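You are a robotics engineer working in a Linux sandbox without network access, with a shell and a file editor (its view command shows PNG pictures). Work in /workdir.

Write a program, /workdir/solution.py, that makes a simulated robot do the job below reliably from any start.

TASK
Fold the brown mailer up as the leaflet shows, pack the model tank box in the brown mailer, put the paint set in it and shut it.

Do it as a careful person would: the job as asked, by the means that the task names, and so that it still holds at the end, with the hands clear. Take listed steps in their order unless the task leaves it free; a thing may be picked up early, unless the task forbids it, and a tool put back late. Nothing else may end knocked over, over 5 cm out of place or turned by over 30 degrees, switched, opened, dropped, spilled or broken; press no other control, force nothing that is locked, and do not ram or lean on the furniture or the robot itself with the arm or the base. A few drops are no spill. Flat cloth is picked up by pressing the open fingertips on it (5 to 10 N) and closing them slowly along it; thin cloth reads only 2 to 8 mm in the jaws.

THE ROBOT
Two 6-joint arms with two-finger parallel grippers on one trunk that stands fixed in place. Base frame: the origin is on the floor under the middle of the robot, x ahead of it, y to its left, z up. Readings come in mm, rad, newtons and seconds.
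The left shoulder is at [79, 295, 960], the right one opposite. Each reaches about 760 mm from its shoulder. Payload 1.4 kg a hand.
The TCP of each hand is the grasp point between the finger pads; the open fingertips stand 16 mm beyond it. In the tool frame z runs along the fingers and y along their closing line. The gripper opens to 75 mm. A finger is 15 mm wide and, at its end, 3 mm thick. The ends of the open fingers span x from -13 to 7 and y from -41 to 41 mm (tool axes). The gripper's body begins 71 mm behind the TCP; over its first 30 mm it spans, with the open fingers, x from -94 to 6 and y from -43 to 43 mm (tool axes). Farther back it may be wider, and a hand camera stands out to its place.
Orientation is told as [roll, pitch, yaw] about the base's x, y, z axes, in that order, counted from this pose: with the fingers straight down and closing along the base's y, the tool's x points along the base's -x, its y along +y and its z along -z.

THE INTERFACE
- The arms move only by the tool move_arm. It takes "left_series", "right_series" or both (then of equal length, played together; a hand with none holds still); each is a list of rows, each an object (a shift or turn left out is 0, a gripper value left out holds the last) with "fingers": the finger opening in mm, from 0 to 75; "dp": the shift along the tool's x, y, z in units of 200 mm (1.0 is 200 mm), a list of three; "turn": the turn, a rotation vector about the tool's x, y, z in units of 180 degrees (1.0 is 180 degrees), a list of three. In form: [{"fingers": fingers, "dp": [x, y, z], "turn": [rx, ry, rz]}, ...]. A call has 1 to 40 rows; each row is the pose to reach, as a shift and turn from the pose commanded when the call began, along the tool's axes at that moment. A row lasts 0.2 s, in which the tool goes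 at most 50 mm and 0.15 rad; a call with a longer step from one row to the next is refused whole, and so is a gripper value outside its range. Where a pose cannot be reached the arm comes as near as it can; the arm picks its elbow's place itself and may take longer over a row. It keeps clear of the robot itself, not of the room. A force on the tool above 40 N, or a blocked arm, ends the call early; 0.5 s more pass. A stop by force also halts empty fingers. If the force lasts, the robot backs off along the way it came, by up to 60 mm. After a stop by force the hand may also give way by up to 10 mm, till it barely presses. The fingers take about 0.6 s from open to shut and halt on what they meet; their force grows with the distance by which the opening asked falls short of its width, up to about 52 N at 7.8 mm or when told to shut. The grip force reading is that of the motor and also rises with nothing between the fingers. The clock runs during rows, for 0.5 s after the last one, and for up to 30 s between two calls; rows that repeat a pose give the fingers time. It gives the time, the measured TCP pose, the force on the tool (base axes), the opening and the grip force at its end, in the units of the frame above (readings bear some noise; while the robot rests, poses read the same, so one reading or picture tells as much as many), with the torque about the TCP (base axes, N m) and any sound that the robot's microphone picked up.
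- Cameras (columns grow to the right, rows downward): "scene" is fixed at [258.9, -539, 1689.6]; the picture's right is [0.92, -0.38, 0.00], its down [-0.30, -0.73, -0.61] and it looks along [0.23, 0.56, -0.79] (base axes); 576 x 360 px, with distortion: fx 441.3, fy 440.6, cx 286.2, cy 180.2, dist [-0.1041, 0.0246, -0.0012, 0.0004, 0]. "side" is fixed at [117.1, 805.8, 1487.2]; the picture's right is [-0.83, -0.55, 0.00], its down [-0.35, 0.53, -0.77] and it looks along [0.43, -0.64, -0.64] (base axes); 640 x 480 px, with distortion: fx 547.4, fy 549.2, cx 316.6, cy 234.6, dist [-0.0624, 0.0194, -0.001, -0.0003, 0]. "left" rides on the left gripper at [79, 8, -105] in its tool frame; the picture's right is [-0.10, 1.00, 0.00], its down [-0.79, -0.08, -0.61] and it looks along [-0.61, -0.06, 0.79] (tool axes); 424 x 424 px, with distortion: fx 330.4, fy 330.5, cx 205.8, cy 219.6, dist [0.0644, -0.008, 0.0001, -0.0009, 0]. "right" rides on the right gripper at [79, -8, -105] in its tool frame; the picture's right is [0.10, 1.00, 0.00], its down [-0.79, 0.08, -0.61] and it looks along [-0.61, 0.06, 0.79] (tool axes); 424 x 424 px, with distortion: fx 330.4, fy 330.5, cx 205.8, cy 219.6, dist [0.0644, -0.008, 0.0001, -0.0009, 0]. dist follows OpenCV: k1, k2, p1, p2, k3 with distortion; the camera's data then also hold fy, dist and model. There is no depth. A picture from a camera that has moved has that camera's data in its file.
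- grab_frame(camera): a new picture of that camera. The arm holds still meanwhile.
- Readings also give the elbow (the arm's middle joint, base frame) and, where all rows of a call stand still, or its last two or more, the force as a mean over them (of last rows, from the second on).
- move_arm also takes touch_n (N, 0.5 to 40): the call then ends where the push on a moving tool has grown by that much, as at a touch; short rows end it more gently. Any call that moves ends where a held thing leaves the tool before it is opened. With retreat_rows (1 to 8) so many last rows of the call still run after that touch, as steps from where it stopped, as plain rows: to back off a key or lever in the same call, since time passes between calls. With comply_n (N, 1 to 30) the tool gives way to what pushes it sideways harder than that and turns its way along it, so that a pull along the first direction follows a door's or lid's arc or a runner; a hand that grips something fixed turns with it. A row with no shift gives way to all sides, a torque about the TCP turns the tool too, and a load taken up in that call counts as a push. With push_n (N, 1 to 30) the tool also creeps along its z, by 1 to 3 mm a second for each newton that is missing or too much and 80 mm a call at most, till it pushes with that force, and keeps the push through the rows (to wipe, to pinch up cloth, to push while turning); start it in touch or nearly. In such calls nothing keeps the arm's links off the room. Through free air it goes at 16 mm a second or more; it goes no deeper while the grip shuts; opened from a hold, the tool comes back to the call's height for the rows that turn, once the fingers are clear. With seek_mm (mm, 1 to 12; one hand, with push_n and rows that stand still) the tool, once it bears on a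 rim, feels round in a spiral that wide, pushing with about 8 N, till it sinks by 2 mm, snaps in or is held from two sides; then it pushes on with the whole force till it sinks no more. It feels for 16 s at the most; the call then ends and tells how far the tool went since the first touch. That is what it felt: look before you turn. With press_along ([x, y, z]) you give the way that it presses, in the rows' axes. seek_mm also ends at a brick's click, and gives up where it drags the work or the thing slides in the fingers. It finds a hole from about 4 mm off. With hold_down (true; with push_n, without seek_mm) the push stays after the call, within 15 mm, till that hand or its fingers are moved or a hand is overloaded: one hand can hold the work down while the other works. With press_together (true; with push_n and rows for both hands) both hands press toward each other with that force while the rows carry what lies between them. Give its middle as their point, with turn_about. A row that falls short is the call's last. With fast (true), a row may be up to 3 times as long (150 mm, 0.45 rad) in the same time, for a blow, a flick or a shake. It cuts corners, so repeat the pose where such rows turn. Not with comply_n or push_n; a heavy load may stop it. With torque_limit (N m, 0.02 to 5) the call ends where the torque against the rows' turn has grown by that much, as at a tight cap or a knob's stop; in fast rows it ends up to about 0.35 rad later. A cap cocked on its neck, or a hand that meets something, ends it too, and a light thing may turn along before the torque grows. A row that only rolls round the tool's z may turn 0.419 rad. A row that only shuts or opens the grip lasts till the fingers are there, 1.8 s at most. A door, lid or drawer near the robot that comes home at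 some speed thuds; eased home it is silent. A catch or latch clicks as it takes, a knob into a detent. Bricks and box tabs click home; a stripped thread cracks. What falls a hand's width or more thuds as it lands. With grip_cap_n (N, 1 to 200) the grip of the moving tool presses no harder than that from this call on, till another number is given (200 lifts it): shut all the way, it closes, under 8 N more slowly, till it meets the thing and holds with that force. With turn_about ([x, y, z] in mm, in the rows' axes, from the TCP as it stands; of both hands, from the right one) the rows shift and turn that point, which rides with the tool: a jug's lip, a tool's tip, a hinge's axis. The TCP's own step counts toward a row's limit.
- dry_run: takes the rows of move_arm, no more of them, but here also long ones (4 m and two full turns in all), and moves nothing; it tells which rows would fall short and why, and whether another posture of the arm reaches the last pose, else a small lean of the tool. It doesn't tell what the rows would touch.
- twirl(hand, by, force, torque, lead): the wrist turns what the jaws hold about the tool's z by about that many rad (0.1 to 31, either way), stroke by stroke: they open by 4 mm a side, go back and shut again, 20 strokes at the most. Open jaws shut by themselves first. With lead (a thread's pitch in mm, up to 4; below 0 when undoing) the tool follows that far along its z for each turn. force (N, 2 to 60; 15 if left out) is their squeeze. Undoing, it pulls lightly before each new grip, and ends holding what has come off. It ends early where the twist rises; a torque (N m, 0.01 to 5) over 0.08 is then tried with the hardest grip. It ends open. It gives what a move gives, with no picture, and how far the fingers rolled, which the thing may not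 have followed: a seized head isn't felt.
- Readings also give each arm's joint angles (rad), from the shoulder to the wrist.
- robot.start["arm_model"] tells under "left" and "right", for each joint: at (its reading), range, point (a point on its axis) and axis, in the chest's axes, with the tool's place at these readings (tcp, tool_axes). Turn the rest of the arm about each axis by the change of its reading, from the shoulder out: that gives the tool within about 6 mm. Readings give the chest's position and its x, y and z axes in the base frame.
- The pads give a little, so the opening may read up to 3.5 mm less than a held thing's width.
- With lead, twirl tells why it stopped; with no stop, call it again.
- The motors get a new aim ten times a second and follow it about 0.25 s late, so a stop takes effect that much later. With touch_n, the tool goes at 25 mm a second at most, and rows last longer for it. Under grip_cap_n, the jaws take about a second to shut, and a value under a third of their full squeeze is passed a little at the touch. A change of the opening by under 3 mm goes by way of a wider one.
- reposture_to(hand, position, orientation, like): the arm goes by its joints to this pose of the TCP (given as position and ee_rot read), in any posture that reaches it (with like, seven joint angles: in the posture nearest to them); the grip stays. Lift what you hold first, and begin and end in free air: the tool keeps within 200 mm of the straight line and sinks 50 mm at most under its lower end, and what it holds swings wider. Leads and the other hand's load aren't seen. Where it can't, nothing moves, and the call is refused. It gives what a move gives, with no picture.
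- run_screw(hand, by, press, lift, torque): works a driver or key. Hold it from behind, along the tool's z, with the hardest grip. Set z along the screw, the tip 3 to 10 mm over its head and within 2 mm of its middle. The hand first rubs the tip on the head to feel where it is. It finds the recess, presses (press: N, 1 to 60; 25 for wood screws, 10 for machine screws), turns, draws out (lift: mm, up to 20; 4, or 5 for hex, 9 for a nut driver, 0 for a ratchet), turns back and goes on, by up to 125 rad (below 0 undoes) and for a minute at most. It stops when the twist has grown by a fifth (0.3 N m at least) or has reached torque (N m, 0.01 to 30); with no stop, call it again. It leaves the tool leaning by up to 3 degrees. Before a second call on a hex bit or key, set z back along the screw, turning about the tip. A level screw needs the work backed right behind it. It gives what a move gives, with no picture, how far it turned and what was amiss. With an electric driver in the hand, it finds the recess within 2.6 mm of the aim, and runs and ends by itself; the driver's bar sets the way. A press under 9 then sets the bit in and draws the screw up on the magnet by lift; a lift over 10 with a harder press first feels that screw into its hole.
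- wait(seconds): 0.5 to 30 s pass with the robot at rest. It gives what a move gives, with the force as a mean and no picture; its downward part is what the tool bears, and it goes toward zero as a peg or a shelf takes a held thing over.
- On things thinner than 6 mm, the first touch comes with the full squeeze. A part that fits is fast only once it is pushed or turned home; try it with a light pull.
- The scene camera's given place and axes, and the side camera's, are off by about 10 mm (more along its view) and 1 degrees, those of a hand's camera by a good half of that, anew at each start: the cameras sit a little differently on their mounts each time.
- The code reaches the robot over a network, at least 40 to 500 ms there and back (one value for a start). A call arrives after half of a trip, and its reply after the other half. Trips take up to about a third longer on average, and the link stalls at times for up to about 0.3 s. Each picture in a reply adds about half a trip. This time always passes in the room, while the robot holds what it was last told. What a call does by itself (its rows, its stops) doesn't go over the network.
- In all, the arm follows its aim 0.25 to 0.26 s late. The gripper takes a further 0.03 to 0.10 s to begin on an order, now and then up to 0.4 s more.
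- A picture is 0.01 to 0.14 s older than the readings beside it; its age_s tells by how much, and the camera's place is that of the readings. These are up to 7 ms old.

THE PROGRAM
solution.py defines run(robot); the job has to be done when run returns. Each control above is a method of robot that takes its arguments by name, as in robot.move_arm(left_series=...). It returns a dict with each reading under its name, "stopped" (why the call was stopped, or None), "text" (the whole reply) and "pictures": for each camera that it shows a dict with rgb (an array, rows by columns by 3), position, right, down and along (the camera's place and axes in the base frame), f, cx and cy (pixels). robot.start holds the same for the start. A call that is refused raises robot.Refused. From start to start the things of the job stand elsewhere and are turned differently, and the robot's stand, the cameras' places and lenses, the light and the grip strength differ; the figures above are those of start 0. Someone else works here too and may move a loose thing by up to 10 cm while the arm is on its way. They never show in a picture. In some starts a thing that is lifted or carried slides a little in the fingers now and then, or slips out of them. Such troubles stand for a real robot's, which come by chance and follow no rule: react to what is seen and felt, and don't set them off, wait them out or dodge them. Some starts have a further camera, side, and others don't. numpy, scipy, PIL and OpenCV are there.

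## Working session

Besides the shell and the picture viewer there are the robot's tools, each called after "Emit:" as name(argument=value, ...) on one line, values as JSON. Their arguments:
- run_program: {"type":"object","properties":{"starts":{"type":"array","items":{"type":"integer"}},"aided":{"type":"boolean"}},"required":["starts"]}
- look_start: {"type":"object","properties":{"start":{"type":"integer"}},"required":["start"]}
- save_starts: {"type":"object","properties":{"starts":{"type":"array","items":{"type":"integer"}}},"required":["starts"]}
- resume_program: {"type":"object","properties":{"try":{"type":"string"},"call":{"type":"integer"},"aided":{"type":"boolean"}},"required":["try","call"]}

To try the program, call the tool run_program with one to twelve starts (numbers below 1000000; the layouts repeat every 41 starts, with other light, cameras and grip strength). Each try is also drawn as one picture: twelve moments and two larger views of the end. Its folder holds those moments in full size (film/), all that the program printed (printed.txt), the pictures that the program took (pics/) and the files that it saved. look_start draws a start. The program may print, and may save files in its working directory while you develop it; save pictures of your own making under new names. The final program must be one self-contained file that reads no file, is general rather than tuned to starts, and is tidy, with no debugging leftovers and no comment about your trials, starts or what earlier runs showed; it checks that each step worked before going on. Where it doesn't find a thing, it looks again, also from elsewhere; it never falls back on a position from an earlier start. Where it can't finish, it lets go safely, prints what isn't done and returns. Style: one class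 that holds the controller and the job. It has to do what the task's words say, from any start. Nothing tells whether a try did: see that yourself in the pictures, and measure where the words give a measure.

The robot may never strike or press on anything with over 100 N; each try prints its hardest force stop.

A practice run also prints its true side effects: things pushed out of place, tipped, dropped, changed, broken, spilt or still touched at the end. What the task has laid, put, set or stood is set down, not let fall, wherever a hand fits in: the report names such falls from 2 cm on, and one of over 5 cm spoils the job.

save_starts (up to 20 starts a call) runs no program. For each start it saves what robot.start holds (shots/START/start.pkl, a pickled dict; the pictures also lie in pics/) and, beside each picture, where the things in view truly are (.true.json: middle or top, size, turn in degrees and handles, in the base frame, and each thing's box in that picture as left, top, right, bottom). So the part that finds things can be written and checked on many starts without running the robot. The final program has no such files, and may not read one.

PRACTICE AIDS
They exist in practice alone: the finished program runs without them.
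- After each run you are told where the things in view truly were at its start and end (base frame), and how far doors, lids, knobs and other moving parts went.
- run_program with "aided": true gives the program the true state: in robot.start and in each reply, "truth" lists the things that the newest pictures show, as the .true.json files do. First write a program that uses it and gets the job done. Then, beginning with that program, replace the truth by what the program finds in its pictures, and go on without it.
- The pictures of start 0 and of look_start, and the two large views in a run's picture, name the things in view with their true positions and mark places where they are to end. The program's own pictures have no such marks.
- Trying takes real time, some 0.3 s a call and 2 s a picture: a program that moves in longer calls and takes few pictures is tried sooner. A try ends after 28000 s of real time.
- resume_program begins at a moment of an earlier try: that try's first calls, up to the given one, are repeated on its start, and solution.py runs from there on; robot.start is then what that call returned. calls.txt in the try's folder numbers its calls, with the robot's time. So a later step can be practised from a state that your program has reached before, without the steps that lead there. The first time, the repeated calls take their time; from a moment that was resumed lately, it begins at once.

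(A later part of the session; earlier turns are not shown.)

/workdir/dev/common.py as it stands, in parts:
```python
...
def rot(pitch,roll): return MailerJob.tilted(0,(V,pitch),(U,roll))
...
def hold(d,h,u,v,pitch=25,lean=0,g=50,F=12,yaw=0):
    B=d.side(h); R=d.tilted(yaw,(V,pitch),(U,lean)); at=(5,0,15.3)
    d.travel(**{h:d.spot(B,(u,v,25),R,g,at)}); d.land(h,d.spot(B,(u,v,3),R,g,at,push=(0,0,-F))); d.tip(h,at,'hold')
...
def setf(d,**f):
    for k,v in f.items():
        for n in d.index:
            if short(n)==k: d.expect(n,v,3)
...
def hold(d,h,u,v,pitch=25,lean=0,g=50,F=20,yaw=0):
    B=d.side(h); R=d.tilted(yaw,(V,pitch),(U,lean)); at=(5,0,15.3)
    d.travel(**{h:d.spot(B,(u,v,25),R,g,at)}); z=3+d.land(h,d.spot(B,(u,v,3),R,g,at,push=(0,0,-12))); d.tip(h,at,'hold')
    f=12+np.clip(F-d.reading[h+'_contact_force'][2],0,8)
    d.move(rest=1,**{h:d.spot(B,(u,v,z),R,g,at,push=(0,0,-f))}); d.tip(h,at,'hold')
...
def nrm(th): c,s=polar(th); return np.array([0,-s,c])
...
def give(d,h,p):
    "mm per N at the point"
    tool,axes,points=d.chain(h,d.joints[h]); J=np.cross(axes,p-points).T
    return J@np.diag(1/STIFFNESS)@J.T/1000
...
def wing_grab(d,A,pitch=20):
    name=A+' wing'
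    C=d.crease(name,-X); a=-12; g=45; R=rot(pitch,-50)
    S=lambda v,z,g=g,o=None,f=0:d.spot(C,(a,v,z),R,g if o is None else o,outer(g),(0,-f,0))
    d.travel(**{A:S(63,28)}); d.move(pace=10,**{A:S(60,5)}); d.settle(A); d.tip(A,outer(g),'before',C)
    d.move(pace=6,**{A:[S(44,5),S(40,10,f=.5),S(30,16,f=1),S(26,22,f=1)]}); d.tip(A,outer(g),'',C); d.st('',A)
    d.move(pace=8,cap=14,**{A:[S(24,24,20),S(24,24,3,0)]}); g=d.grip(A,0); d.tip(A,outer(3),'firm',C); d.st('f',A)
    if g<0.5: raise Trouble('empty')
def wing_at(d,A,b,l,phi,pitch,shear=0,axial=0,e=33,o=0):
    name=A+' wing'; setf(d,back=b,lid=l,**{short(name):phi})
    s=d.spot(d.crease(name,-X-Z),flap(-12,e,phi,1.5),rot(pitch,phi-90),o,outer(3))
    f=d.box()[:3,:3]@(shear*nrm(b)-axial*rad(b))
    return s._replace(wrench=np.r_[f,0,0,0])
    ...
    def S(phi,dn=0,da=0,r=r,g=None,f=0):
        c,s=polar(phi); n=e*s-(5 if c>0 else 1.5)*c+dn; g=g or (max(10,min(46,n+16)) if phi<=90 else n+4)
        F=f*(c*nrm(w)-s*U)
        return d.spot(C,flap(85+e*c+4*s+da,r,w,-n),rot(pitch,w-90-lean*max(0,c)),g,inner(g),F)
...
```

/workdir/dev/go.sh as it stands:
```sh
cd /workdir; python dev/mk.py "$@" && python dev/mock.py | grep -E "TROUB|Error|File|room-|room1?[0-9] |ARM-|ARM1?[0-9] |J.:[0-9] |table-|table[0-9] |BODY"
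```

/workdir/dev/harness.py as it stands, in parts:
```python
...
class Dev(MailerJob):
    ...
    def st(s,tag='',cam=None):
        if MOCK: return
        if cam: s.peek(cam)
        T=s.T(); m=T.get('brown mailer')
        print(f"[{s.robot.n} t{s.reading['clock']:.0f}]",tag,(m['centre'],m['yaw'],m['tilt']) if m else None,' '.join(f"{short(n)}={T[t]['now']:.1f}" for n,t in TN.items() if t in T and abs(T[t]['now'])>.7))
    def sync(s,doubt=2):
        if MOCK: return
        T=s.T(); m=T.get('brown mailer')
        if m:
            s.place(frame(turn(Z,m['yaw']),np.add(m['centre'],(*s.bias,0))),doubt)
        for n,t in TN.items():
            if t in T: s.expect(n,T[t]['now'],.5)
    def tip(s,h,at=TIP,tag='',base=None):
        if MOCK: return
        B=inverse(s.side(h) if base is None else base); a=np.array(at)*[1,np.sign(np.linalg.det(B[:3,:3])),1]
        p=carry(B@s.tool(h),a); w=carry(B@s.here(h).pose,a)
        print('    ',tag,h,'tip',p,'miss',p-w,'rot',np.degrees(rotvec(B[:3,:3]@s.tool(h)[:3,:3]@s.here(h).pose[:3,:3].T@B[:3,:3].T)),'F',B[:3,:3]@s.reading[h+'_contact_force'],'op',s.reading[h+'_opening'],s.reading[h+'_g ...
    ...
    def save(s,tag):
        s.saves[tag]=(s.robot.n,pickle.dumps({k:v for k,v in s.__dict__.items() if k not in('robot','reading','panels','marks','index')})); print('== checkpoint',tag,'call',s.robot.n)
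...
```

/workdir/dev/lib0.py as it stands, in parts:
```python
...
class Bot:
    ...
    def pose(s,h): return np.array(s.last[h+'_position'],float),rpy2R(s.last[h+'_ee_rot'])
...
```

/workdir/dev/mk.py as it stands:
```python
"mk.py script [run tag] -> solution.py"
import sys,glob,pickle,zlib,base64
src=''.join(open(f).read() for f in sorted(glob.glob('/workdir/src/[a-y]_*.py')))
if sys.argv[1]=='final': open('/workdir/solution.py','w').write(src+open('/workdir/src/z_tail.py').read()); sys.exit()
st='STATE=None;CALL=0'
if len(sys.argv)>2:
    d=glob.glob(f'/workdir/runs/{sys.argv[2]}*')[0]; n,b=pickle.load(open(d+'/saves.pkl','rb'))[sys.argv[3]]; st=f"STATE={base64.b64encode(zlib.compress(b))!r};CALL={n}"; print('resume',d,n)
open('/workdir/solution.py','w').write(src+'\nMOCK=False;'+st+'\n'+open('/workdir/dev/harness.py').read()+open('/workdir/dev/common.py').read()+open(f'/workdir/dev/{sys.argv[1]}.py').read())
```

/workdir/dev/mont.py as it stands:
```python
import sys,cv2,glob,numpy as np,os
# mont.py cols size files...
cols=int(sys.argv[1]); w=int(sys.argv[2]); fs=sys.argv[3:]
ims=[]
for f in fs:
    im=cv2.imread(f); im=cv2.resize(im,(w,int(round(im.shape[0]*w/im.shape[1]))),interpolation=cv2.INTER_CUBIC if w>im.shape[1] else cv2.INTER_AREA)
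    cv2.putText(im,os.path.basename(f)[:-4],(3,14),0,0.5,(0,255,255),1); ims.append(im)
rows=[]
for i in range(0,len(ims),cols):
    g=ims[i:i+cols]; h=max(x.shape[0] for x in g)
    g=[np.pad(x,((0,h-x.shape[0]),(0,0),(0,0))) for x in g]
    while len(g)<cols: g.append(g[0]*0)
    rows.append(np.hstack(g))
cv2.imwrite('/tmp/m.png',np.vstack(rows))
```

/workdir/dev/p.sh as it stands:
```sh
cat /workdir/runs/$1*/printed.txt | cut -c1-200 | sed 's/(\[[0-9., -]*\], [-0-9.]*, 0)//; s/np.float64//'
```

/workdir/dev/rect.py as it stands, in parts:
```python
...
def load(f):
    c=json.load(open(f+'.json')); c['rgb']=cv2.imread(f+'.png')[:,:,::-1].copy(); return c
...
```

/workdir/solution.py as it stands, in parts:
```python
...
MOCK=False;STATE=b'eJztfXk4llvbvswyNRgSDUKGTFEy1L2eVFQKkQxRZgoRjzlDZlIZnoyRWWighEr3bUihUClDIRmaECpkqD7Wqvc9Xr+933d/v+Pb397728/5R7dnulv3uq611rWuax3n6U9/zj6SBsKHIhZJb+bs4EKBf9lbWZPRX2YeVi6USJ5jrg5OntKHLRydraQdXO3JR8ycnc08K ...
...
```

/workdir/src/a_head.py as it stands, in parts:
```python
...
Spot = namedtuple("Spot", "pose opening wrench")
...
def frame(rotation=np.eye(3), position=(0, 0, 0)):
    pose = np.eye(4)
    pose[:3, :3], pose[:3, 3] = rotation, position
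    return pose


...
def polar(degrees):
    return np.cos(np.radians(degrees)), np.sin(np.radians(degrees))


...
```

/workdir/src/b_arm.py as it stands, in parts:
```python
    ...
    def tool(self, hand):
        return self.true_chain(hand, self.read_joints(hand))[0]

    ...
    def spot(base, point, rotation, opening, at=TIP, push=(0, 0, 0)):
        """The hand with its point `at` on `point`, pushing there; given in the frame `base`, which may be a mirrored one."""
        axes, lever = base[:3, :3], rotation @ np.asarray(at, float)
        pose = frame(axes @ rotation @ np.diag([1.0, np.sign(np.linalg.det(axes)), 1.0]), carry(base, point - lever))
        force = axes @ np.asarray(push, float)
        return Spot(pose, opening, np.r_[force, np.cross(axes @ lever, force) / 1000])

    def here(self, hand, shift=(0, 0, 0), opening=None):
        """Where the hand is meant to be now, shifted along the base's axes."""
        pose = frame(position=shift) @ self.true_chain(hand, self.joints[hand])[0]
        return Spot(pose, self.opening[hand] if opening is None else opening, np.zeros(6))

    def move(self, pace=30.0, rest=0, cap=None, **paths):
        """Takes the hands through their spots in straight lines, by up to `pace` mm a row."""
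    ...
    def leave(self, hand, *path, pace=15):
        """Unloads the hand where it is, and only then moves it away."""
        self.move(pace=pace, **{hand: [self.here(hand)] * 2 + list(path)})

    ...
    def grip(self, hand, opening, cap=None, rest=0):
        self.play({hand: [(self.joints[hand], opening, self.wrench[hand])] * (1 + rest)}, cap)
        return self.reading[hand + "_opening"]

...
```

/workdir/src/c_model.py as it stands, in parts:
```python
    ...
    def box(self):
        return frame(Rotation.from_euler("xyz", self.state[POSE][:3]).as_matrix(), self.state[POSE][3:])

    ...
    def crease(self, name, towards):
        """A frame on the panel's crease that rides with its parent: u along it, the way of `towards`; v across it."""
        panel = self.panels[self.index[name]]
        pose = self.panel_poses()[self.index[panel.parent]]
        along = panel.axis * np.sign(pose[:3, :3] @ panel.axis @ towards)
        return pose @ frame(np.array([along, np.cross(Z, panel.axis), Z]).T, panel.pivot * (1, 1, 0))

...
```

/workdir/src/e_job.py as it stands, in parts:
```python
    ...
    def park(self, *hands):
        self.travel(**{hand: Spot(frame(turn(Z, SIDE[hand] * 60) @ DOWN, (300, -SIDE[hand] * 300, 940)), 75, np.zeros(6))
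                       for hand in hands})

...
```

Emit:
resume_program(try="049_start6", call=279, aided=true)

```text
start 6: the program ran to its end; ended at 382 s after 6 calls; force stops 0; side effects: mailer is still touched; mailer right side is still touched; mailer right inner is still touched; picture: runs/050_start6/film.png
truly, at the start (base frame, mm): brown mailer middle [359.0, -21.0, 751.0], turned -83.0 degrees; model tank box middle [369.0, 354.0, 760.0], turned -59.0 degrees; brown mailer inside top [363.0, -20.0, 753.0], turned -83.0 degrees; paint set middle [631.0, -86.0, 758.0], turned -169.0 degrees; brown mailer left wall top middle [342.0, 131.0, 751.0], turned to -0.0 degrees (shut 90.0, open 0.0); brown mailer right front ear middle [292.0, -137.0, 751.0], turned to -0.0 degrees (shut 90.0, open 0.0); brown mailer left inner wall middle [338.0, 164.0, 751.0], turned to -0.0 degrees (shut 90.0, open 0.0); brown mailer left outer wall middle [346.0, 97.0, 751.0], turned to 0.0 degrees (shut 90.0, open 0.0); brown mailer right outer wall middle [373.0, -139.0, 751.0], turned to 0.0 degrees (shut 90.0, open 0.0); brown mailer left front ear middle [267.0, 77.0, 751.0], turned to -0.0 degrees (shut 90.0, open 0.0); brown mailer front wall middle [278.0, -30.0, 751.0], turned to 0.0 degrees (shut 90.0, open 0.0); brown mailer right wall top middle [377.0, -173.0, 751.0], turned to -0.0 degrees (shut 90.0, open 0.0); brown mailer right inner wall middle [381.0, -206.0, 751.0], turned to -0.0 degrees (shut 90.0, open 0.0); brown mailer left back ear middle [427.0, 95.0, 751.0], turned to 0.0 degrees (shut 90.0, open 0.0); brown mailer right back ear middle [452.0, -119.0, 751.0], turned to 0.0 degrees (shut 90.0, open 0.0); brown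 mailer back wall middle [441.0, -12.0, 751.0], turned to -0.0 degrees (shut 90.0, open 0.0)
truly, at the end (base frame, mm): brown mailer middle [406.0, -12.0, 752.0], turned -97.0 degrees; model tank box middle [369.0, 354.0, 760.0], turned -59.0 degrees; brown mailer inside top [410.0, -13.0, 753.0], turned -97.0 degrees; paint set middle [660.0, -132.0, 758.0], turned -156.0 degrees; brown mailer right inner wall middle [396.0, -94.0, 785.0], turned to 111.4 degrees (shut 90.0, open 0.0); brown mailer right outer wall middle [396.0, -100.0, 782.0], turned to 90.0 degrees (shut 90.0, open 0.0); brown mailer right wall top middle [396.0, -97.0, 814.0], turned to 68.6 degrees (shut 90.0, open 0.0); brown mailer right front ear middle [365.0, -93.0, 783.0], turned to 89.5 degrees (shut 90.0, open 0.0); brown mailer left outer wall middle [419.0, 106.0, 752.0], turned to 0.3 degrees (shut 90.0, open 0.0); brown mailer left back ear middle [498.0, 85.0, 752.0], turned to 0.2 degrees (shut 90.0, open 0.0); brown mailer back wall middle [487.0, -22.0, 752.0], turned to 0.0 degrees (shut 90.0, open 0.0); brown mailer right back ear middle [474.0, -128.0, 752.0], turned to 0.2 degrees (shut 90.0, open 0.0); brown mailer left wall top middle [423.0, 139.0, 752.0], turned to 0.4 degrees (shut 90.0, open 0.0); brown mailer front wall middle [352.0, -6.0, 782.0], turned to 84.6 degrees (shut 90.0, open 0.0); brown mailer left front ear middle [353.0, 99.0, 780.0], turned to -27.2 degrees (shut 90.0, open 0.0); brown mailer left inner wall middle [427.0, 172.0, 756.0], turned to 5.5 degrees (shut 90.0, open 0.0)
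truly, parts that move: brown mailer left wall top turns from 90 (shut) to 0 (open) degrees: -0 at the start, -0 to 0.4 on the way, 0.4 at the end; brown mailer right front ear turns from 90 (shut) to 0 (open) degrees: -0 at the start, -47.8 to 163.3 on the way, 89.5 at the end; brown mailer left inner wall turns from 90 (shut) to 0 (open) degrees: -0 at the start, -0 to 5.5 on the way, 5.5 at the end; brown mailer left outer wall turns from 90 (shut) to 0 (open) degrees: 0 at the start, 0 to 0.3 on the way, 0.3 at the end; brown mailer right outer wall turns from 90 (shut) to 0 (open) degrees: 0 at the start, 0 to 90.8 on the way, 90 at the end; brown mailer left front ear turns from 90 (shut) to 0 (open) degrees: -0 at the start, -47.8 to -0 on the way, -27.2 at the end; brown mailer front wall turns from 90 (shut) to 0 (open) degrees: 0 at the start, 0 to 152.9 on the way, 84.6 at the end; brown mailer right wall top turns from 90 (shut) to 0 (open) degrees: -0 at the start, -0.7 to 94.2 on the way, 68.6 at the end
[280 t377]  ([406.0, -13.0, 752.0], -96.0, 0) front=84.8 lfe=-27.2 li=5.5 rfe=89.3 ro=88.9 rt=89.1 ri=75.1
     pinch 16 right tip [-11.3 -20.2  26.9] miss [ 0.7 -6.7 -1.1] rot [-1.4 -0.1 -0. ] F [ 1.3  1.7 -0.1] op 18.4 20.8
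[282 t379]  ([406.0, -13.0, 752.0], -96.0, 0) front=84.8 lfe=-27.2 li=5.5 rfe=89.4 ro=89.4 rt=85.4 ri=79.9
     pinch 13 right tip [-11.5 -18.9  27.3] miss [ 0.5 -6.9 -0.7] rot [-1.4 -0.1 -0. ] F [0.2 0.9 0.7] op 17.6 27.5
[284 t381]  ([406.0, -13.0, 752.0], -96.0, 0) front=84.8 lfe=-27.2 li=5.5 rfe=89.5 ro=89.8 rt=82.5 ri=83.7
  TXT 285 stopped in row 3 (right hand): the held thing left the tool; the commanded pose is now the measured one
TROUBLE a move was cut short: stopped in row 3 (right hand): the held thing left the tool; the commanded pose is now the measured one
  File "solution.py", line 892, in script
    d.move(pace=10,rest=3,cap=200,**{h:S(p,90,9,o=g)}); d.tip(h,at(g),f'pinch {g}',C); d.st('',h)
    ~~~~~~^^^^^^^^^^^^^^^^^^^^^^^^^^^^^^^^^^^^^^^^^^^^
  File "solution.py", line 200, in move
    self.play({hand: track + track[-1:] * rest for hand, track in tracks.items()}, cap)
    ~~~~~~~~~^^^^^^^^^^^^^^^^^^^^^^^^^^^^^^^^^^^^^^^^^^^^^^^^^^^^^^^^^^^^^^^^^^^^^^^^^^
  File "solution.py", line 237, in play
    self.send(rows[first:first + 40], cap)
    ~~~~~~~~~^^^^^^^^^^^^^^^^^^^^^^^^^^^^^

[285 t382] at trouble ([406.0, -12.0, 752.0], -96.0, 0) front=84.6 lfe=-27.2 li=5.5 rfe=89.5 ro=90.0 rt=68.6 ri=111.4
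real s 14
```

```bash
cd /workdir; sh dev/p.sh 050 | sed 's/li=5.[45]//; s/ri=12.[23]//; s/lw=11.3//' | head -12
```

```text
[280 t377]   front=84.8 lfe=-27.2  rfe=89.3 ro=88.9 rt=89.1 ri=75.1
     pinch 16 right tip [-11.3 -20.2  26.9] miss [ 0.7 -6.7 -1.1] rot [-1.4 -0.1 -0. ] F [ 1.3  1.7 -0.1] op 18.4 20.8
[282 t379]   front=84.8 lfe=-27.2  rfe=89.4 ro=89.4 rt=85.4 ri=79.9
     pinch 13 right tip [-11.5 -18.9  27.3] miss [ 0.5 -6.9 -0.7] rot [-1.4 -0.1 -0. ] F [0.2 0.9 0.7] op 17.6 27.5
[284 t381]   front=84.8 lfe=-27.2  rfe=89.5 ro=89.8 rt=82.5 ri=83.7
  TXT 285 stopped in row 3 (right hand): the held thing left the tool; the commanded pose is now the measured one
TROUBLE a move was cut short: stopped in row 3 (right hand): the held thing left the tool; the commanded pose is now the measured one
  File "solution.py", line 892, in script
    d.move(pace=10,rest=3,cap=200,**{h:S(p,90,9,o=g)}); d.tip(h,at(g),f'pinch {g}',C); d.st('',h)
    ~~~~~~^^^^^^^^^^^^^^^^^^^^^^^^^^^^^^^^^^^^^^^^^^^^
  File "solution.py", line 200, in move
    self.play({hand: track + track[-1:] * rest for hand, track in tracks.items()}, cap)
```

```bash
cd /workdir; cat > dev/s14.py <<'E'
def script(d):
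    A,B='right','left'; h=A; d.st('',h)
    C=d.crease(h+' outer',-X); at=lambda g:(2,g/2+2,15.3); S=lambda p,axis,g,f=(0,0,0),o=None:d.spot(C,p,rot(12,axis-90),g if o is None else o,at(g),f)
    p=np.array([-12,-10,28.])
    try: d.move(pace=10,rest=6,cap=200,**{h:S(p,90,9,o=8)})
    except Trouble as e:
        d.tip(B); d.joints[B],d.aim[B],d.wrench[B]=keep
    d.tip(h,at(9),'pinch',C); d.st('',h); d.tip(B)
    for g in (10,12,15,30):
        d.grip(h,g,rest=2); d.st(f'{g}',h); d.tip(h,at(9),'',C)
    d.tip(B)
    d.leave(h,d.here(h,(0,0,70))); d.st('up',h); d.save('p2')
E
sed -i 's/^    C=d.crease(h+. outer.,-X); at/    keep=d.joints[B],d.aim[B],d.wrench[B]\n&/' dev/s14.py; sh dev/go.sh s14 049 p1
```

```text
resume /workdir/runs/049_start6 279
```

Emit:
resume_program(try="049_start6", call=279, aided=true)

```text
start 6: the program ran to its end; ended at 388 s after 13 calls; force stops 0; side effects: mailer is still touched; picture: runs/051_start6/film.png
truly, at the start (base frame, mm): brown mailer middle [359.0, -21.0, 751.0], turned -83.0 degrees; model tank box middle [369.0, 354.0, 760.0], turned -59.0 degrees; brown mailer inside top [363.0, -20.0, 753.0], turned -83.0 degrees; paint set middle [631.0, -86.0, 758.0], turned -169.0 degrees; brown mailer left wall top middle [342.0, 131.0, 751.0], turned to -0.0 degrees (shut 90.0, open 0.0); brown mailer right front ear middle [292.0, -137.0, 751.0], turned to -0.0 degrees (shut 90.0, open 0.0); brown mailer left inner wall middle [338.0, 164.0, 751.0], turned to -0.0 degrees (shut 90.0, open 0.0); brown mailer left outer wall middle [346.0, 97.0, 751.0], turned to 0.0 degrees (shut 90.0, open 0.0); brown mailer right outer wall middle [373.0, -139.0, 751.0], turned to 0.0 degrees (shut 90.0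, open 0.0); brown mailer left front ear middle [267.0, 77.0, 751.0], turned to -0.0 degrees (shut 90.0, open 0.0); brown mailer front wall middle [278.0, -30.0, 751.0], turned to 0.0 degrees (shut 90.0, open 0.0); brown mailer right wall top middle [377.0, -173.0, 751.0], turned to -0.0 degrees (shut 90.0, open 0.0); brown mailer right inner wall middle [381.0, -206.0, 751.0], turned to -0.0 degrees (shut 90.0, open 0.0); brown mailer left back ear middle [427.0, 95.0, 751.0], turned to 0.0 degrees (shut 90.0, open 0.0); brown mailer right back ear middle [452.0, -119.0, 751.0], turned to 0.0 degrees (shut 90.0, open 0.0); brown mailer back wall middle [441.0, -12.0, 751.0], turned to -0.0 degrees (shut 90.0, open 0.0)
truly, at the end (base frame, mm): brown mailer middle [405.0, -12.0, 751.0], turned -97.0 degrees; model tank box middle [369.0, 354.0, 760.0], turned -59.0 degrees; brown mailer inside top [409.0, -13.0, 753.0], turned -97.0 degrees; paint set middle [660.0, -132.0, 758.0], turned -156.0 degrees; brown mailer right wall top middle [395.0, -97.0, 814.0], turned to 69.6 degrees (shut 90.0, open 0.0); brown mailer left outer wall middle [419.0, 106.0, 752.0], turned to 0.3 degrees (shut 90.0, open 0.0); brown mailer left back ear middle [498.0, 85.0, 752.0], turned to 0.3 degrees (shut 90.0, open 0.0); brown mailer right inner wall middle [396.0, -93.0, 785.0], turned to 108.2 degrees (shut 90.0, open 0.0); brown mailer right outer wall middle [395.0, -100.0, 782.0], turned to 89.7 degrees (shut 90.0, open 0.0); brown mailer back wall middle [487.0, -22.0, 752.0], turned to 0.1 degrees (shut 90.0, open 0.0); brown mailer right front ear middle [364.0, -93.0, 783.0], turned to 89.4 degrees (shut 90.0, open 0.0); brown mailer left wall top middle [423.0, 140.0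, 752.0], turned to 0.4 degrees (shut 90.0, open 0.0); brown mailer front wall middle [351.0, -6.0, 782.0], turned to 84.6 degrees (shut 90.0, open 0.0); brown mailer left front ear middle [354.0, 100.0, 779.0], turned to -27.2 degrees (shut 90.0, open 0.0); brown mailer left inner wall middle [427.0, 172.0, 755.0], turned to 5.5 degrees (shut 90.0, open 0.0); brown mailer right back ear middle [473.0, -128.0, 752.0], turned to 0.2 degrees (shut 90.0, open 0.0)
truly, parts that move: brown mailer left wall top turns from 90 (shut) to 0 (open) degrees: -0 at the start, -0 to 0.4 on the way, 0.4 at the end; brown mailer right front ear turns from 90 (shut) to 0 (open) degrees: -0 at the start, -0 to 89.5 on the way, 89.4 at the end; brown mailer left inner wall turns from 90 (shut) to 0 (open) degrees: -0 at the start, -0 to 5.5 on the way, 5.5 at the end; brown mailer left outer wall turns from 90 (shut) to 0 (open) degrees: 0 at the start, 0 to 0.3 on the way, 0.3 at the end; brown mailer right outer wall turns from 90 (shut) to 0 (open) degrees: 0 at the start, 0 to 90 on the way, 89.7 at the end; brown mailer left front ear turns from 90 (shut) to 0 (open) degrees: -0 at the start, -27.2 to -0 on the way, -27.2 at the end; brown mailer front wall turns from 90 (shut) to 0 (open) degrees: 0 at the start, 0 to 84.8 on the way, 84.6 at the end; brown mailer right wall top turns from 90 (shut) to 0 (open) degrees: -0 at the start, -0 to 89.2 on the way, 69.6 at the end
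[280 t377]  ([406.0, -13.0, 752.0], -96.0, 0) front=84.8 lfe=-27.2 li=5.5 rfe=89.3 ro=88.9 rt=89.1 ri=75.1
     pinch right tip [-10.7 -12.7  27.4] miss [ 1.3 -2.7 -0.6] rot [-0.5 -0.3  0.1] F [0.6 0.6 0.4] op 8.5 33.6
[282 t380]  ([405.0, -12.0, 752.0], -97.0, 0) front=84.6 lfe=-27.2 li=5.5 rfe=89.5 ro=90.0 rt=68.0 ri=112.0
      left tip [55.3 26.4  5.4] miss [ 1.3 -2.4 -2.1] rot [-0.3  0.2  0.1] F [0.1 0.5 7.5] op 23.9 0.0
[284 t381] 10 ([405.0, -12.0, 751.0], -97.0, 0) front=84.6 lfe=-27.2 li=5.5 rfe=89.5 ro=89.9 rt=69.4 ri=108.1
      right tip [-10.6 -12.9  27.4] miss [ 1.4 -2.9 -0.6] rot [-0.3 -0.1  0.1] F [-0.4  1.  -0.1] op 10.7 5.5
[286 t383] 12 ([405.0, -12.0, 751.0], -97.0, 0) front=84.6 lfe=-27.2 li=5.5 rfe=89.4 ro=89.8 rt=69.6 ri=108.3
      right tip [-10.3 -11.7  26.9] miss [ 1.6 -1.7 -1.1] rot [-0.2 -0.3 -0. ] F [1.9 1.  0.4] op 11.5 0.6
[288 t384] 15 ([405.0, -12.0, 751.0], -97.0, 0) front=84.6 lfe=-27.2 li=5.5 rfe=89.4 ro=89.7 rt=69.6 ri=108.3
      right tip [-10.6 -13.   27.4] miss [ 1.4 -3.  -0.6] rot [-0.4 -0.1 -0. ] F [0.4 0.2 0.9] op 14.5 0.0
[290 t386] 30 ([405.0, -12.0, 751.0], -97.0, 0) front=84.6 lfe=-27.2 li=5.5 rfe=89.4 ro=89.7 rt=69.6 ri=108.2
      right tip [ -9.9 -12.3  26.9] miss [ 2.1 -2.3 -1.1] rot [-0.2 -0.3  0.1] F [0.2 0.5 0.8] op 29.6 0.0
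      left tip [55.3 26.4  5.4] miss [ 1.3 -2.4 -2.1] rot [-0.3  0.2  0.1] F [-0.5 -0.3  8.7] op 23.9 0.2
[292 t388] up ([405.0, -12.0, 751.0], -97.0, 0) front=84.6 lfe=-27.2 li=5.5 rfe=89.4 ro=89.7 rt=69.6 ri=108.2
== checkpoint p2 call 292
real s 28
```

```bash
cd /workdir; sh dev/p.sh 051 | sed 's/li=5.[45]//; s/ri=12.[23]//; s/lw=11.3//' | head -6
```

```text
[280 t377]   front=84.8 lfe=-27.2  rfe=89.3 ro=88.9 rt=89.1 ri=75.1
     pinch right tip [-10.7 -12.7  27.4] miss [ 1.3 -2.7 -0.6] rot [-0.5 -0.3  0.1] F [0.6 0.6 0.4] op 8.5 33.6
[282 t380]   front=84.6 lfe=-27.2  rfe=89.5 ro=90.0 rt=68.0 ri=112.0
      left tip [55.3 26.4  5.4] miss [ 1.3 -2.4 -2.1] rot [-0.3  0.2  0.1] F [0.1 0.5 7.5] op 23.9 0.0
[284 t381] 10  front=84.6 lfe=-27.2  rfe=89.5 ro=89.9 rt=69.4 ri=108.1
      right tip [-10.6 -12.9  27.4] miss [ 1.4 -2.9 -0.6] rot [-0.3 -0.1  0.1] F [-0.4  1.  -0.1] op 10.7 5.5
```

```bash
cd /workdir; python - <<'E'
import pickle
R=pickle.load(open('runs/051_start6/read.pkl','rb'))
print([k for k in R[1][2]])
for n,k,r in R: 
    x={a:b for a,b in r.items() if not a.startswith(('left_','right_','chest','clock'))}
    print(n,k,x)
E
cat runs/051*/calls.txt | tail -5; python dev/mont.py 3 500 $(ls runs/051*/pics/*right.png | tail -6 | sed -n '1p;5p;6p')
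```

```text
['stopped', 'clock', 'left_position', 'left_ee_rot', 'left_contact_force', 'left_mean force', 'left_torque', 'left_opening', 'left_grip_force', 'left_joint angles', 'left_elbow', 'right_position', 'right_ee_rot', 'right_contact_force', 'right_mean force', 'right_torque', 'right_opening', 'right_grip_force', 'right_joint angles', 'right_elbow', "right joints allow a turn about the tool's z of", 'chest position', 'chest axes', 'stops so far']
280 grab_frame {'stopped': None, 'taken': ''}
281 move_arm {'stopped': None, "right joints allow a turn about the tool's z of": [1.396, -2.793], 'stops so far': '1, the hardest at 40 N'}
282 grab_frame {'stopped': None, 'taken': ''}
283 move_arm {'stopped': None, "right joints allow a turn about the tool's z of": [1.396, -2.793], 'stops so far': '1, the hardest at 40 N'}
284 grab_frame {'stopped': None, 'taken': ''}
285 move_arm {'stopped': None, "right joints allow a turn about the tool's z of": [1.396, -2.793], 'stops so far': '1, the hardest at 40 N'}
286 grab_frame {'stopped': None, 'taken': ''}
287 move_arm {'stopped': None, "right joints allow a turn about the tool's z of": [1.396, -2.793], 'stops so far': '1, the hardest at 40 N'}
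288 grab_frame {'stopped': None, 'taken': ''}
289 move_arm {'stopped': None, "right joints allow a turn about the tool's z of": [1.396, -2.793], 'stops so far': '1, the hardest at 40 N'}
290 grab_frame {'stopped': None, 'taken': ''}
291 move_arm {'stopped': None, "right joints allow a turn about the tool's z of": [1.396, -2.793], 'stops so far': '1, the hardest at 40 N'}
292 grab_frame {'stopped': None, 'taken': ''}
288 384.4 s grab_frame
289 386.0 s move_arm
290 386.1 s grab_frame
291 388.2 s move_arm
292 388.4 s grab_frame
```

View /tmp/m.png

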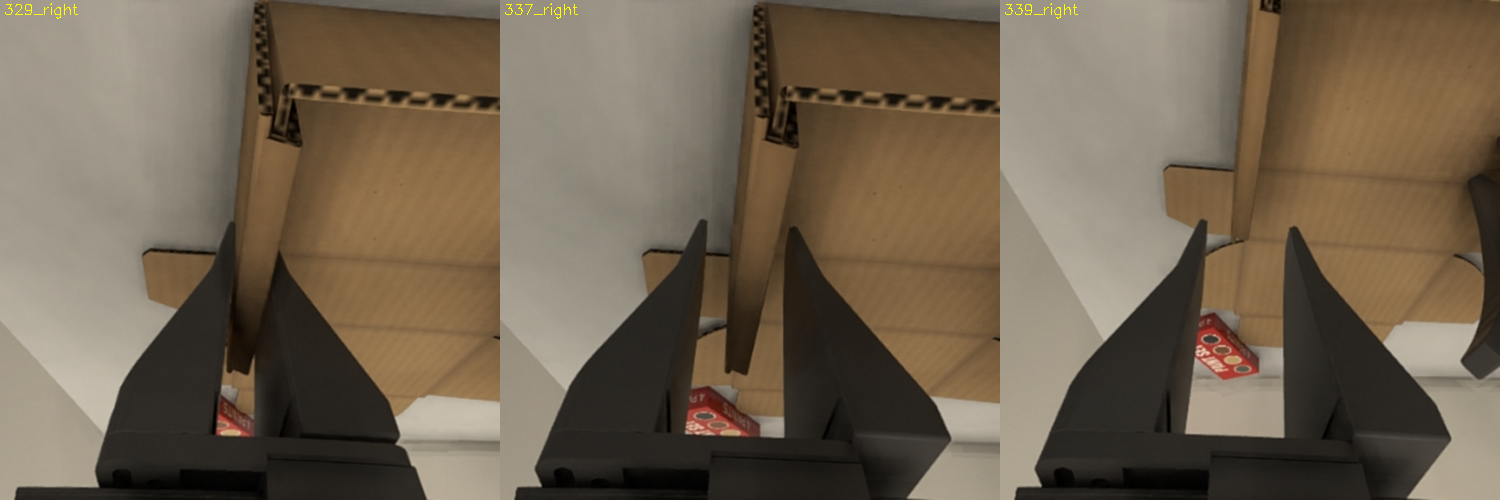

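```bash
cd /workdir
cat > dev/s14.py <<'E'
def script(d):
    A,B='right','left'; h=A
    keep=d.joints[B],d.aim[B],d.wrench[B]
    C=d.crease(h+' outer',-X); at=lambda g:(2,g/2+2,15.3); S=lambda p,axis,g,f=(0,0,0),o=None:d.spot(C,p,rot(12,axis-90),g if o is None else o,at(g),f)
    p=np.array([-12,-10,28.])
    try: d.move(pace=10,rest=6,cap=200,**{h:S(p,90,9,o=0)})
    except Trouble as e:
        d.tip(B); d.joints[B],d.aim[B],d.wrench[B]=keep
    d.tip(h,at(9),'pinch',C); d.st('')
    d.move(rest=4,cap=4,**{h:S(p,90,9,o=0)}); d.tip(h,at(9),'cap4',C); d.st('')
    for z in (22,14,6):
        p[2]=z; d.move(pace=4,rest=1,**{h:S(p,90,9,o=0)}); d.tip(h,at(9),f'z{z}',C); d.st('')
    d.leave(h); d.grip(h,30,rest=2); d.st('open',h)
    d.leave(h,d.here(h,(0,0,80))); d.grip(h,0,rest=3,cap=200)
    for f in (0,8,16):
        d.move(pace=8,rest=1,**{h:d.spot(C,(0,-4.5,65),rot(12,0),0,(2,0,15.3),(0,0,-f))}); d.tip(h,(2,0,15.3),f'top {f}',C); d.st('')
    d.leave(h,d.here(h,(0,0,40))); d.st('up',h); d.save('p2')
E
sh dev/go.sh s14 049 p1
```

```text
resume /workdir/runs/049_start6 279
```

Emit:
resume_program(try="049_start6", call=279, aided=true)

```text
start 6: the program ran to its end; ended at 398 s after 15 calls; force stops 0; side effects: mailer is still touched; picture: runs/052_start6/film.png
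truly, at the start (base frame, mm): brown mailer middle [359.0, -21.0, 751.0], turned -83.0 degrees; model tank box middle [369.0, 354.0, 760.0], turned -59.0 degrees; brown mailer inside top [363.0, -20.0, 753.0], turned -83.0 degrees; paint set middle [631.0, -86.0, 758.0], turned -169.0 degrees; brown mailer left wall top middle [342.0, 131.0, 751.0], turned to -0.0 degrees (shut 90.0, open 0.0); brown mailer right front ear middle [292.0, -137.0, 751.0], turned to -0.0 degrees (shut 90.0, open 0.0); brown mailer left inner wall middle [338.0, 164.0, 751.0], turned to -0.0 degrees (shut 90.0, open 0.0); brown mailer left outer wall middle [346.0, 97.0, 751.0], turned to 0.0 degrees (shut 90.0, open 0.0); brown mailer right outer wall middle [373.0, -139.0, 751.0], turned to 0.0 degrees (shut 90.0, open 0.0); brown mailer left front ear middle [267.0, 77.0, 751.0], turned to -0.0 degrees (shut 90.0, open 0.0); brown mailer front wall middle [278.0, -30.0, 751.0], turned to 0.0 degrees (shut 90.0, open 0.0); brown mailer right wall top middle [377.0, -173.0, 751.0], turned to -0.0 degrees (shut 90.0, open 0.0); brown mailer right inner wall middle [381.0, -206.0, 751.0], turned to -0.0 degrees (shut 90.0, open 0.0); brown mailer left back ear middle [427.0, 95.0, 751.0], turned to 0.0 degrees (shut 90.0, open 0.0); brown mailer right back ear middle [452.0, -119.0, 751.0], turned to 0.0 degrees (shut 90.0, open 0.0); brown mailer back wall middle [441.0, -12.0, 751.0], turned to -0.0 degrees (shut 90.0, open 0.0)
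truly, at the end (base frame, mm): brown mailer middle [405.0, -12.0, 751.0], turned -97.0 degrees; model tank box middle [369.0, 354.0, 760.0], turned -59.0 degrees; brown mailer inside top [409.0, -13.0, 753.0], turned -97.0 degrees; paint set middle [660.0, -132.0, 758.0], turned -156.0 degrees; brown mailer right wall top middle [396.0, -97.0, 813.0], turned to 85.6 degrees (shut 90.0, open 0.0); brown mailer left outer wall middle [419.0, 106.0, 752.0], turned to 0.3 degrees (shut 90.0, open 0.0); brown mailer left back ear middle [498.0, 85.0, 752.0], turned to 0.3 degrees (shut 90.0, open 0.0); brown mailer back wall middle [487.0, -22.0, 751.0], turned to 0.0 degrees (shut 90.0, open 0.0); brown mailer right inner wall middle [396.0, -93.0, 783.0], turned to 93.7 degrees (shut 90.0, open 0.0); brown mailer right outer wall middle [395.0, -100.0, 782.0], turned to 89.5 degrees (shut 90.0, open 0.0); brown mailer right front ear middle [364.0, -93.0, 783.0], turned to 89.4 degrees (shut 90.0, open 0.0); brown mailer left wall top middle [423.0, 140.0, 752.0], turned to 0.4 degrees (shut 90.0, open 0.0); brown mailer front wall middle [351.0, -6.0, 782.0], turned to 84.7 degrees (shut 90.0, open 0.0); brown mailer left front ear middle [353.0, 99.0, 779.0], turned to -27.2 degrees (shut 90.0, open 0.0); brown mailer left inner wall middle [427.0, 172.0, 755.0], turned to 5.5 degrees (shut 90.0, open 0.0); brown mailer left lid wing middle [578.0, 67.0, 756.0], turned to 11.3 degrees (shut 90.0, open 0.0)
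truly, parts that move: brown mailer left wall top turns from 90 (shut) to 0 (open) degrees: -0 at the start, -0 to 0.4 on the way, 0.4 at the end; brown mailer right front ear turns from 90 (shut) to 0 (open) degrees: -0 at the start, -0 to 89.5 on the way, 89.4 at the end; brown mailer left inner wall turns from 90 (shut) to 0 (open) degrees: -0 at the start, -0 to 5.5 on the way, 5.5 at the end; brown mailer left outer wall turns from 90 (shut) to 0 (open) degrees: 0 at the start, 0 to 0.4 on the way, 0.3 at the end; brown mailer right outer wall turns from 90 (shut) to 0 (open) degrees: 0 at the start, 0 to 90 on the way, 89.5 at the end; brown mailer left front ear turns from 90 (shut) to 0 (open) degrees: -0 at the start, -27.2 to -0 on the way, -27.2 at the end; brown mailer front wall turns from 90 (shut) to 0 (open) degrees: 0 at the start, 0 to 84.8 on the way, 84.7 at the end; brown mailer right wall top turns from 90 (shut) to 0 (open) degrees: -0 at the start, -0 to 89.2 on the way, 85.6 at the end
     pinch right tip [-11.  -13.1  27.5] miss [ 1.  -3.1 -0.5] rot [-0.8 -0.3  0.1] F [-0.   0.2  0.4] op 8.4 51.6
[280 t379]  ([405.0, -12.0, 751.0], -97.0, 0) front=84.7 lfe=-27.2 li=5.5 rfe=89.5 ro=89.9 rt=69.1 ri=111.0
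     cap4 right tip [-11.  -13.1  27.4] miss [ 1.  -3.2 -0.6] rot [-0.6 -0.2  0.2] F [ 1.2  1.6 -1. ] op 9.1 6.0
[281 t381]  ([405.0, -12.0, 751.0], -97.0, 0) front=84.7 lfe=-27.2 li=5.5 rfe=89.5 ro=90.0 rt=69.1 ri=110.9
     z22 right tip [-10.6 -12.8  26.6] miss [ 1.4 -2.8  4.6] rot [-0.5 -0.3  0.3] F [0.4 0.2 4.2] op 9.4 6.2
[282 t382]  ([405.0, -12.0, 751.0], -97.0, 0) front=84.7 lfe=-27.2 li=5.5 rfe=89.5 ro=89.9 rt=71.9 ri=108.2
     z14 right tip [-11.1 -13.   26.2] miss [ 0.9 -3.  12.2] rot [-0.6 -0.1  0.3] F [-0.5  0.1  8. ] op 9.4 6.4
[283 t384]  ([405.0, -12.0, 751.0], -97.0, 0) front=84.7 lfe=-27.2 li=5.5 rfe=89.5 ro=89.8 rt=75.4 ri=104.8
  TXT 284 heard: click
     z6 right tip [-10.7 -12.6  24.6] miss [ 1.3 -2.6 18.6] rot [-0.5 -0.2  0.4] F [ 0.8  2.  10.6] op 9.5 5.9
[284 t385]  ([405.0, -12.0, 751.0], -97.0, 0) front=84.7 lfe=-27.2 li=5.5 rfe=89.4 ro=89.6 rt=80.4 ri=99.9
[287 t388] open ([405.0, -12.0, 751.0], -97.0, 0) front=84.7 lfe=-27.2 li=5.5 rfe=89.4 ro=89.5 rt=79.9 ri=99.3
     top 0 right tip [-0.3 -5.  67.1] miss [-0.3 -0.5  2.1] rot [-0.1  0.2 -0.1] F [-1.1 -0.2 -0.4] op 0.1 36.7
[290 t394]  ([405.0, -12.0, 751.0], -97.0, 0) front=84.7 lfe=-27.2 li=5.5 rfe=89.4 ro=89.5 rt=79.9 ri=99.3
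     top 8 right tip [ 0.9 -4.  64.7] miss [ 0.9  0.5 -0.3] rot [ 0.2  0.2 -0.1] F [-1.5 -0.4  7.9] op 0.1 36.0
[291 t395]  ([405.0, -12.0, 751.0], -97.0, 0) front=84.7 lfe=-27.2 li=5.5 rfe=89.4 ro=89.6 rt=80.0 ri=99.3
     top 16 right tip [ 1.2 -3.4 63.2] miss [ 1.2  1.1 -1.8] rot [ 0.3  0.2 -0.1] F [-0.5 -0.4 16.2] op 0.1 36.5
[292 t396]  ([405.0, -12.0, 751.0], -97.0, 0) front=84.7 lfe=-27.2 li=5.5 rfe=89.4 ro=89.5 rt=85.6 ri=93.7
[294 t398] up ([405.0, -12.0, 751.0], -97.0, 0) front=84.7 lfe=-27.2 li=5.5 lw=11.3 rfe=89.4 ro=89.5 rt=85.6 ri=93.7
== checkpoint p2 call 294
real s 37
```

```bash
cd /workdir; sh dev/p.sh 052 | sed 's/li=5.[45]//; s/ri=12.[23]//; s/lw=11.3//' | head -12
```

```text
     pinch right tip [-11.  -13.1  27.5] miss [ 1.  -3.1 -0.5] rot [-0.8 -0.3  0.1] F [-0.   0.2  0.4] op 8.4 51.6
[280 t379]   front=84.7 lfe=-27.2  rfe=89.5 ro=89.9 rt=69.1 ri=111.0
     cap4 right tip [-11.  -13.1  27.4] miss [ 1.  -3.2 -0.6] rot [-0.6 -0.2  0.2] F [ 1.2  1.6 -1. ] op 9.1 6.0
[281 t381]   front=84.7 lfe=-27.2  rfe=89.5 ro=90.0 rt=69.1 ri=110.9
     z22 right tip [-10.6 -12.8  26.6] miss [ 1.4 -2.8  4.6] rot [-0.5 -0.3  0.3] F [0.4 0.2 4.2] op 9.4 6.2
[282 t382]   front=84.7 lfe=-27.2  rfe=89.5 ro=89.9 rt=71.9 ri=108.2
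     z14 right tip [-11.1 -13.   26.2] miss [ 0.9 -3.  12.2] rot [-0.6 -0.1  0.3] F [-0.5  0.1  8. ] op 9.4 6.4
[283 t384]   front=84.7 lfe=-27.2  rfe=89.5 ro=89.8 rt=75.4 ri=104.8
  TXT 284 heard: click
     z6 right tip [-10.7 -12.6  24.6] miss [ 1.3 -2.6 18.6] rot [-0.5 -0.2  0.4] F [ 0.8  2.  10.6] op 9.5 5.9
[284 t385]   front=84.7 lfe=-27.2  rfe=89.4 ro=89.6 rt=80.4 ri=99.9
[287 t388] open  front=84.7 lfe=-27.2  rfe=89.4 ro=89.5 rt=79.9 ri=99.3
```

```bash
cd /workdir
cat >> dev/common.py <<'E'
def zforce(b,l,extra=0,rl=60):
    Mb=max(80*min(1,b/25),1.5*b)+max(0,b-135)*25+25*polar(b)[0]; Ml=np.sign(l)*min(3.5*abs(l),max(75,1.35*abs(l)))+12*polar(b+l)[0]
    sh=(Mb-Ml)/61+extra
    # axial force that relieves the pads
    c,s=polar(l); ax=np.clip((sh*c-Ml/rl)/max(1e-3,-s),0,5)*min(1,max(0,-l)/15) if l<0 else 0
    return sh,ax
E
cat > dev/s15.py <<'E'
def script(d):
    A,B='right','left'; d.st('',B); d.sync()
    if MOCK: setf(d,ri=12,rw=11)
    hold(d,B,58,-27,pitch=35,lean=-8,g=30,F=12)
    wing_grab(d,A); d.grip(A,0,rest=2); d.save('g')
    d.move(pace=15,**{A:[wing_at(d,A,b,min(b/4,5),42-b*.25,20-.65*b,min(1,b/20)*1.0,0) for b in (10,20,30,40,50,60)]}); d.st('up','side'); d.tip(A)
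    d.grip(A,0,cap=200,rest=2); extra=0; n=d.box()[:3,:3]
    for b,l in ((72,-4),(85,-17),(100,-32),(115,-47),(130,-62),(142,-74),(152,-84)):
        sh,ax=zforce(b,l,extra); s=wing_at(d,A,b,l,26,-24,sh,ax)
        d.move(pace=10,**{A:s}); d.st(f'{b} {l} sh{sh:.1f} ax{ax:.1f}','side' if b in(115,152) else None); d.tip(A)
        w=n@nrm(b); lag=-(d.tool(A)[:3,3]-s.pose[:3,3])@w; extra=float(np.clip(extra+.6*lag/(w@give(d,A,s.pose[:3,3])@w),-1,3))
    d.move(pace=10,**{A:[wing_at(d,A,b,l,26,p,sh,ax) for b,l,p,sh,ax in ((138,-74,-22,4,2),(120,-66,-20,2.5,2),(100,-54,-15,1,1),(88,-48,-10,0,0))]}); d.st('back','side'); d.tip(A)
    d.grip(A,30,rest=2); d.move(**{A:Spot(d.here(A).pose@frame(position=(0,0,-45)),30,np.zeros(6))}); d.st('free','side'); d.park(A); d.sync(); d.save('z')
E
sh dev/go.sh s15 034 w1; python dev/mock.py | tail -14
```

```text
resume /workdir/runs/034_start6 89
script:898 r n12 J6:27    fing rw:-2 
script:899 r n3 J6:29    fing rw:-2 
script:902 r n2 J6:30    fing rw:-2 
script:902 r n2 J6:31    fing rw:-2 
script:902 r n2 J6:31    fing rw:-2 
script:902 r n2 J6:31    fing rw:-2 
script:902 r n2 J6:31    fing rw:-3 
script:902 r n2 J6:31    fing rw:-4 
script:902 r n2 J6:31    fing rw:-2 
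script:904 r n10 J6:23    fing rw:-2 
script:905 r n3 J6:23    fing  
script:905 r n2 J6:22    fing  
script:905 r n11 J5:19    fing  
== checkpoint z call 89
```

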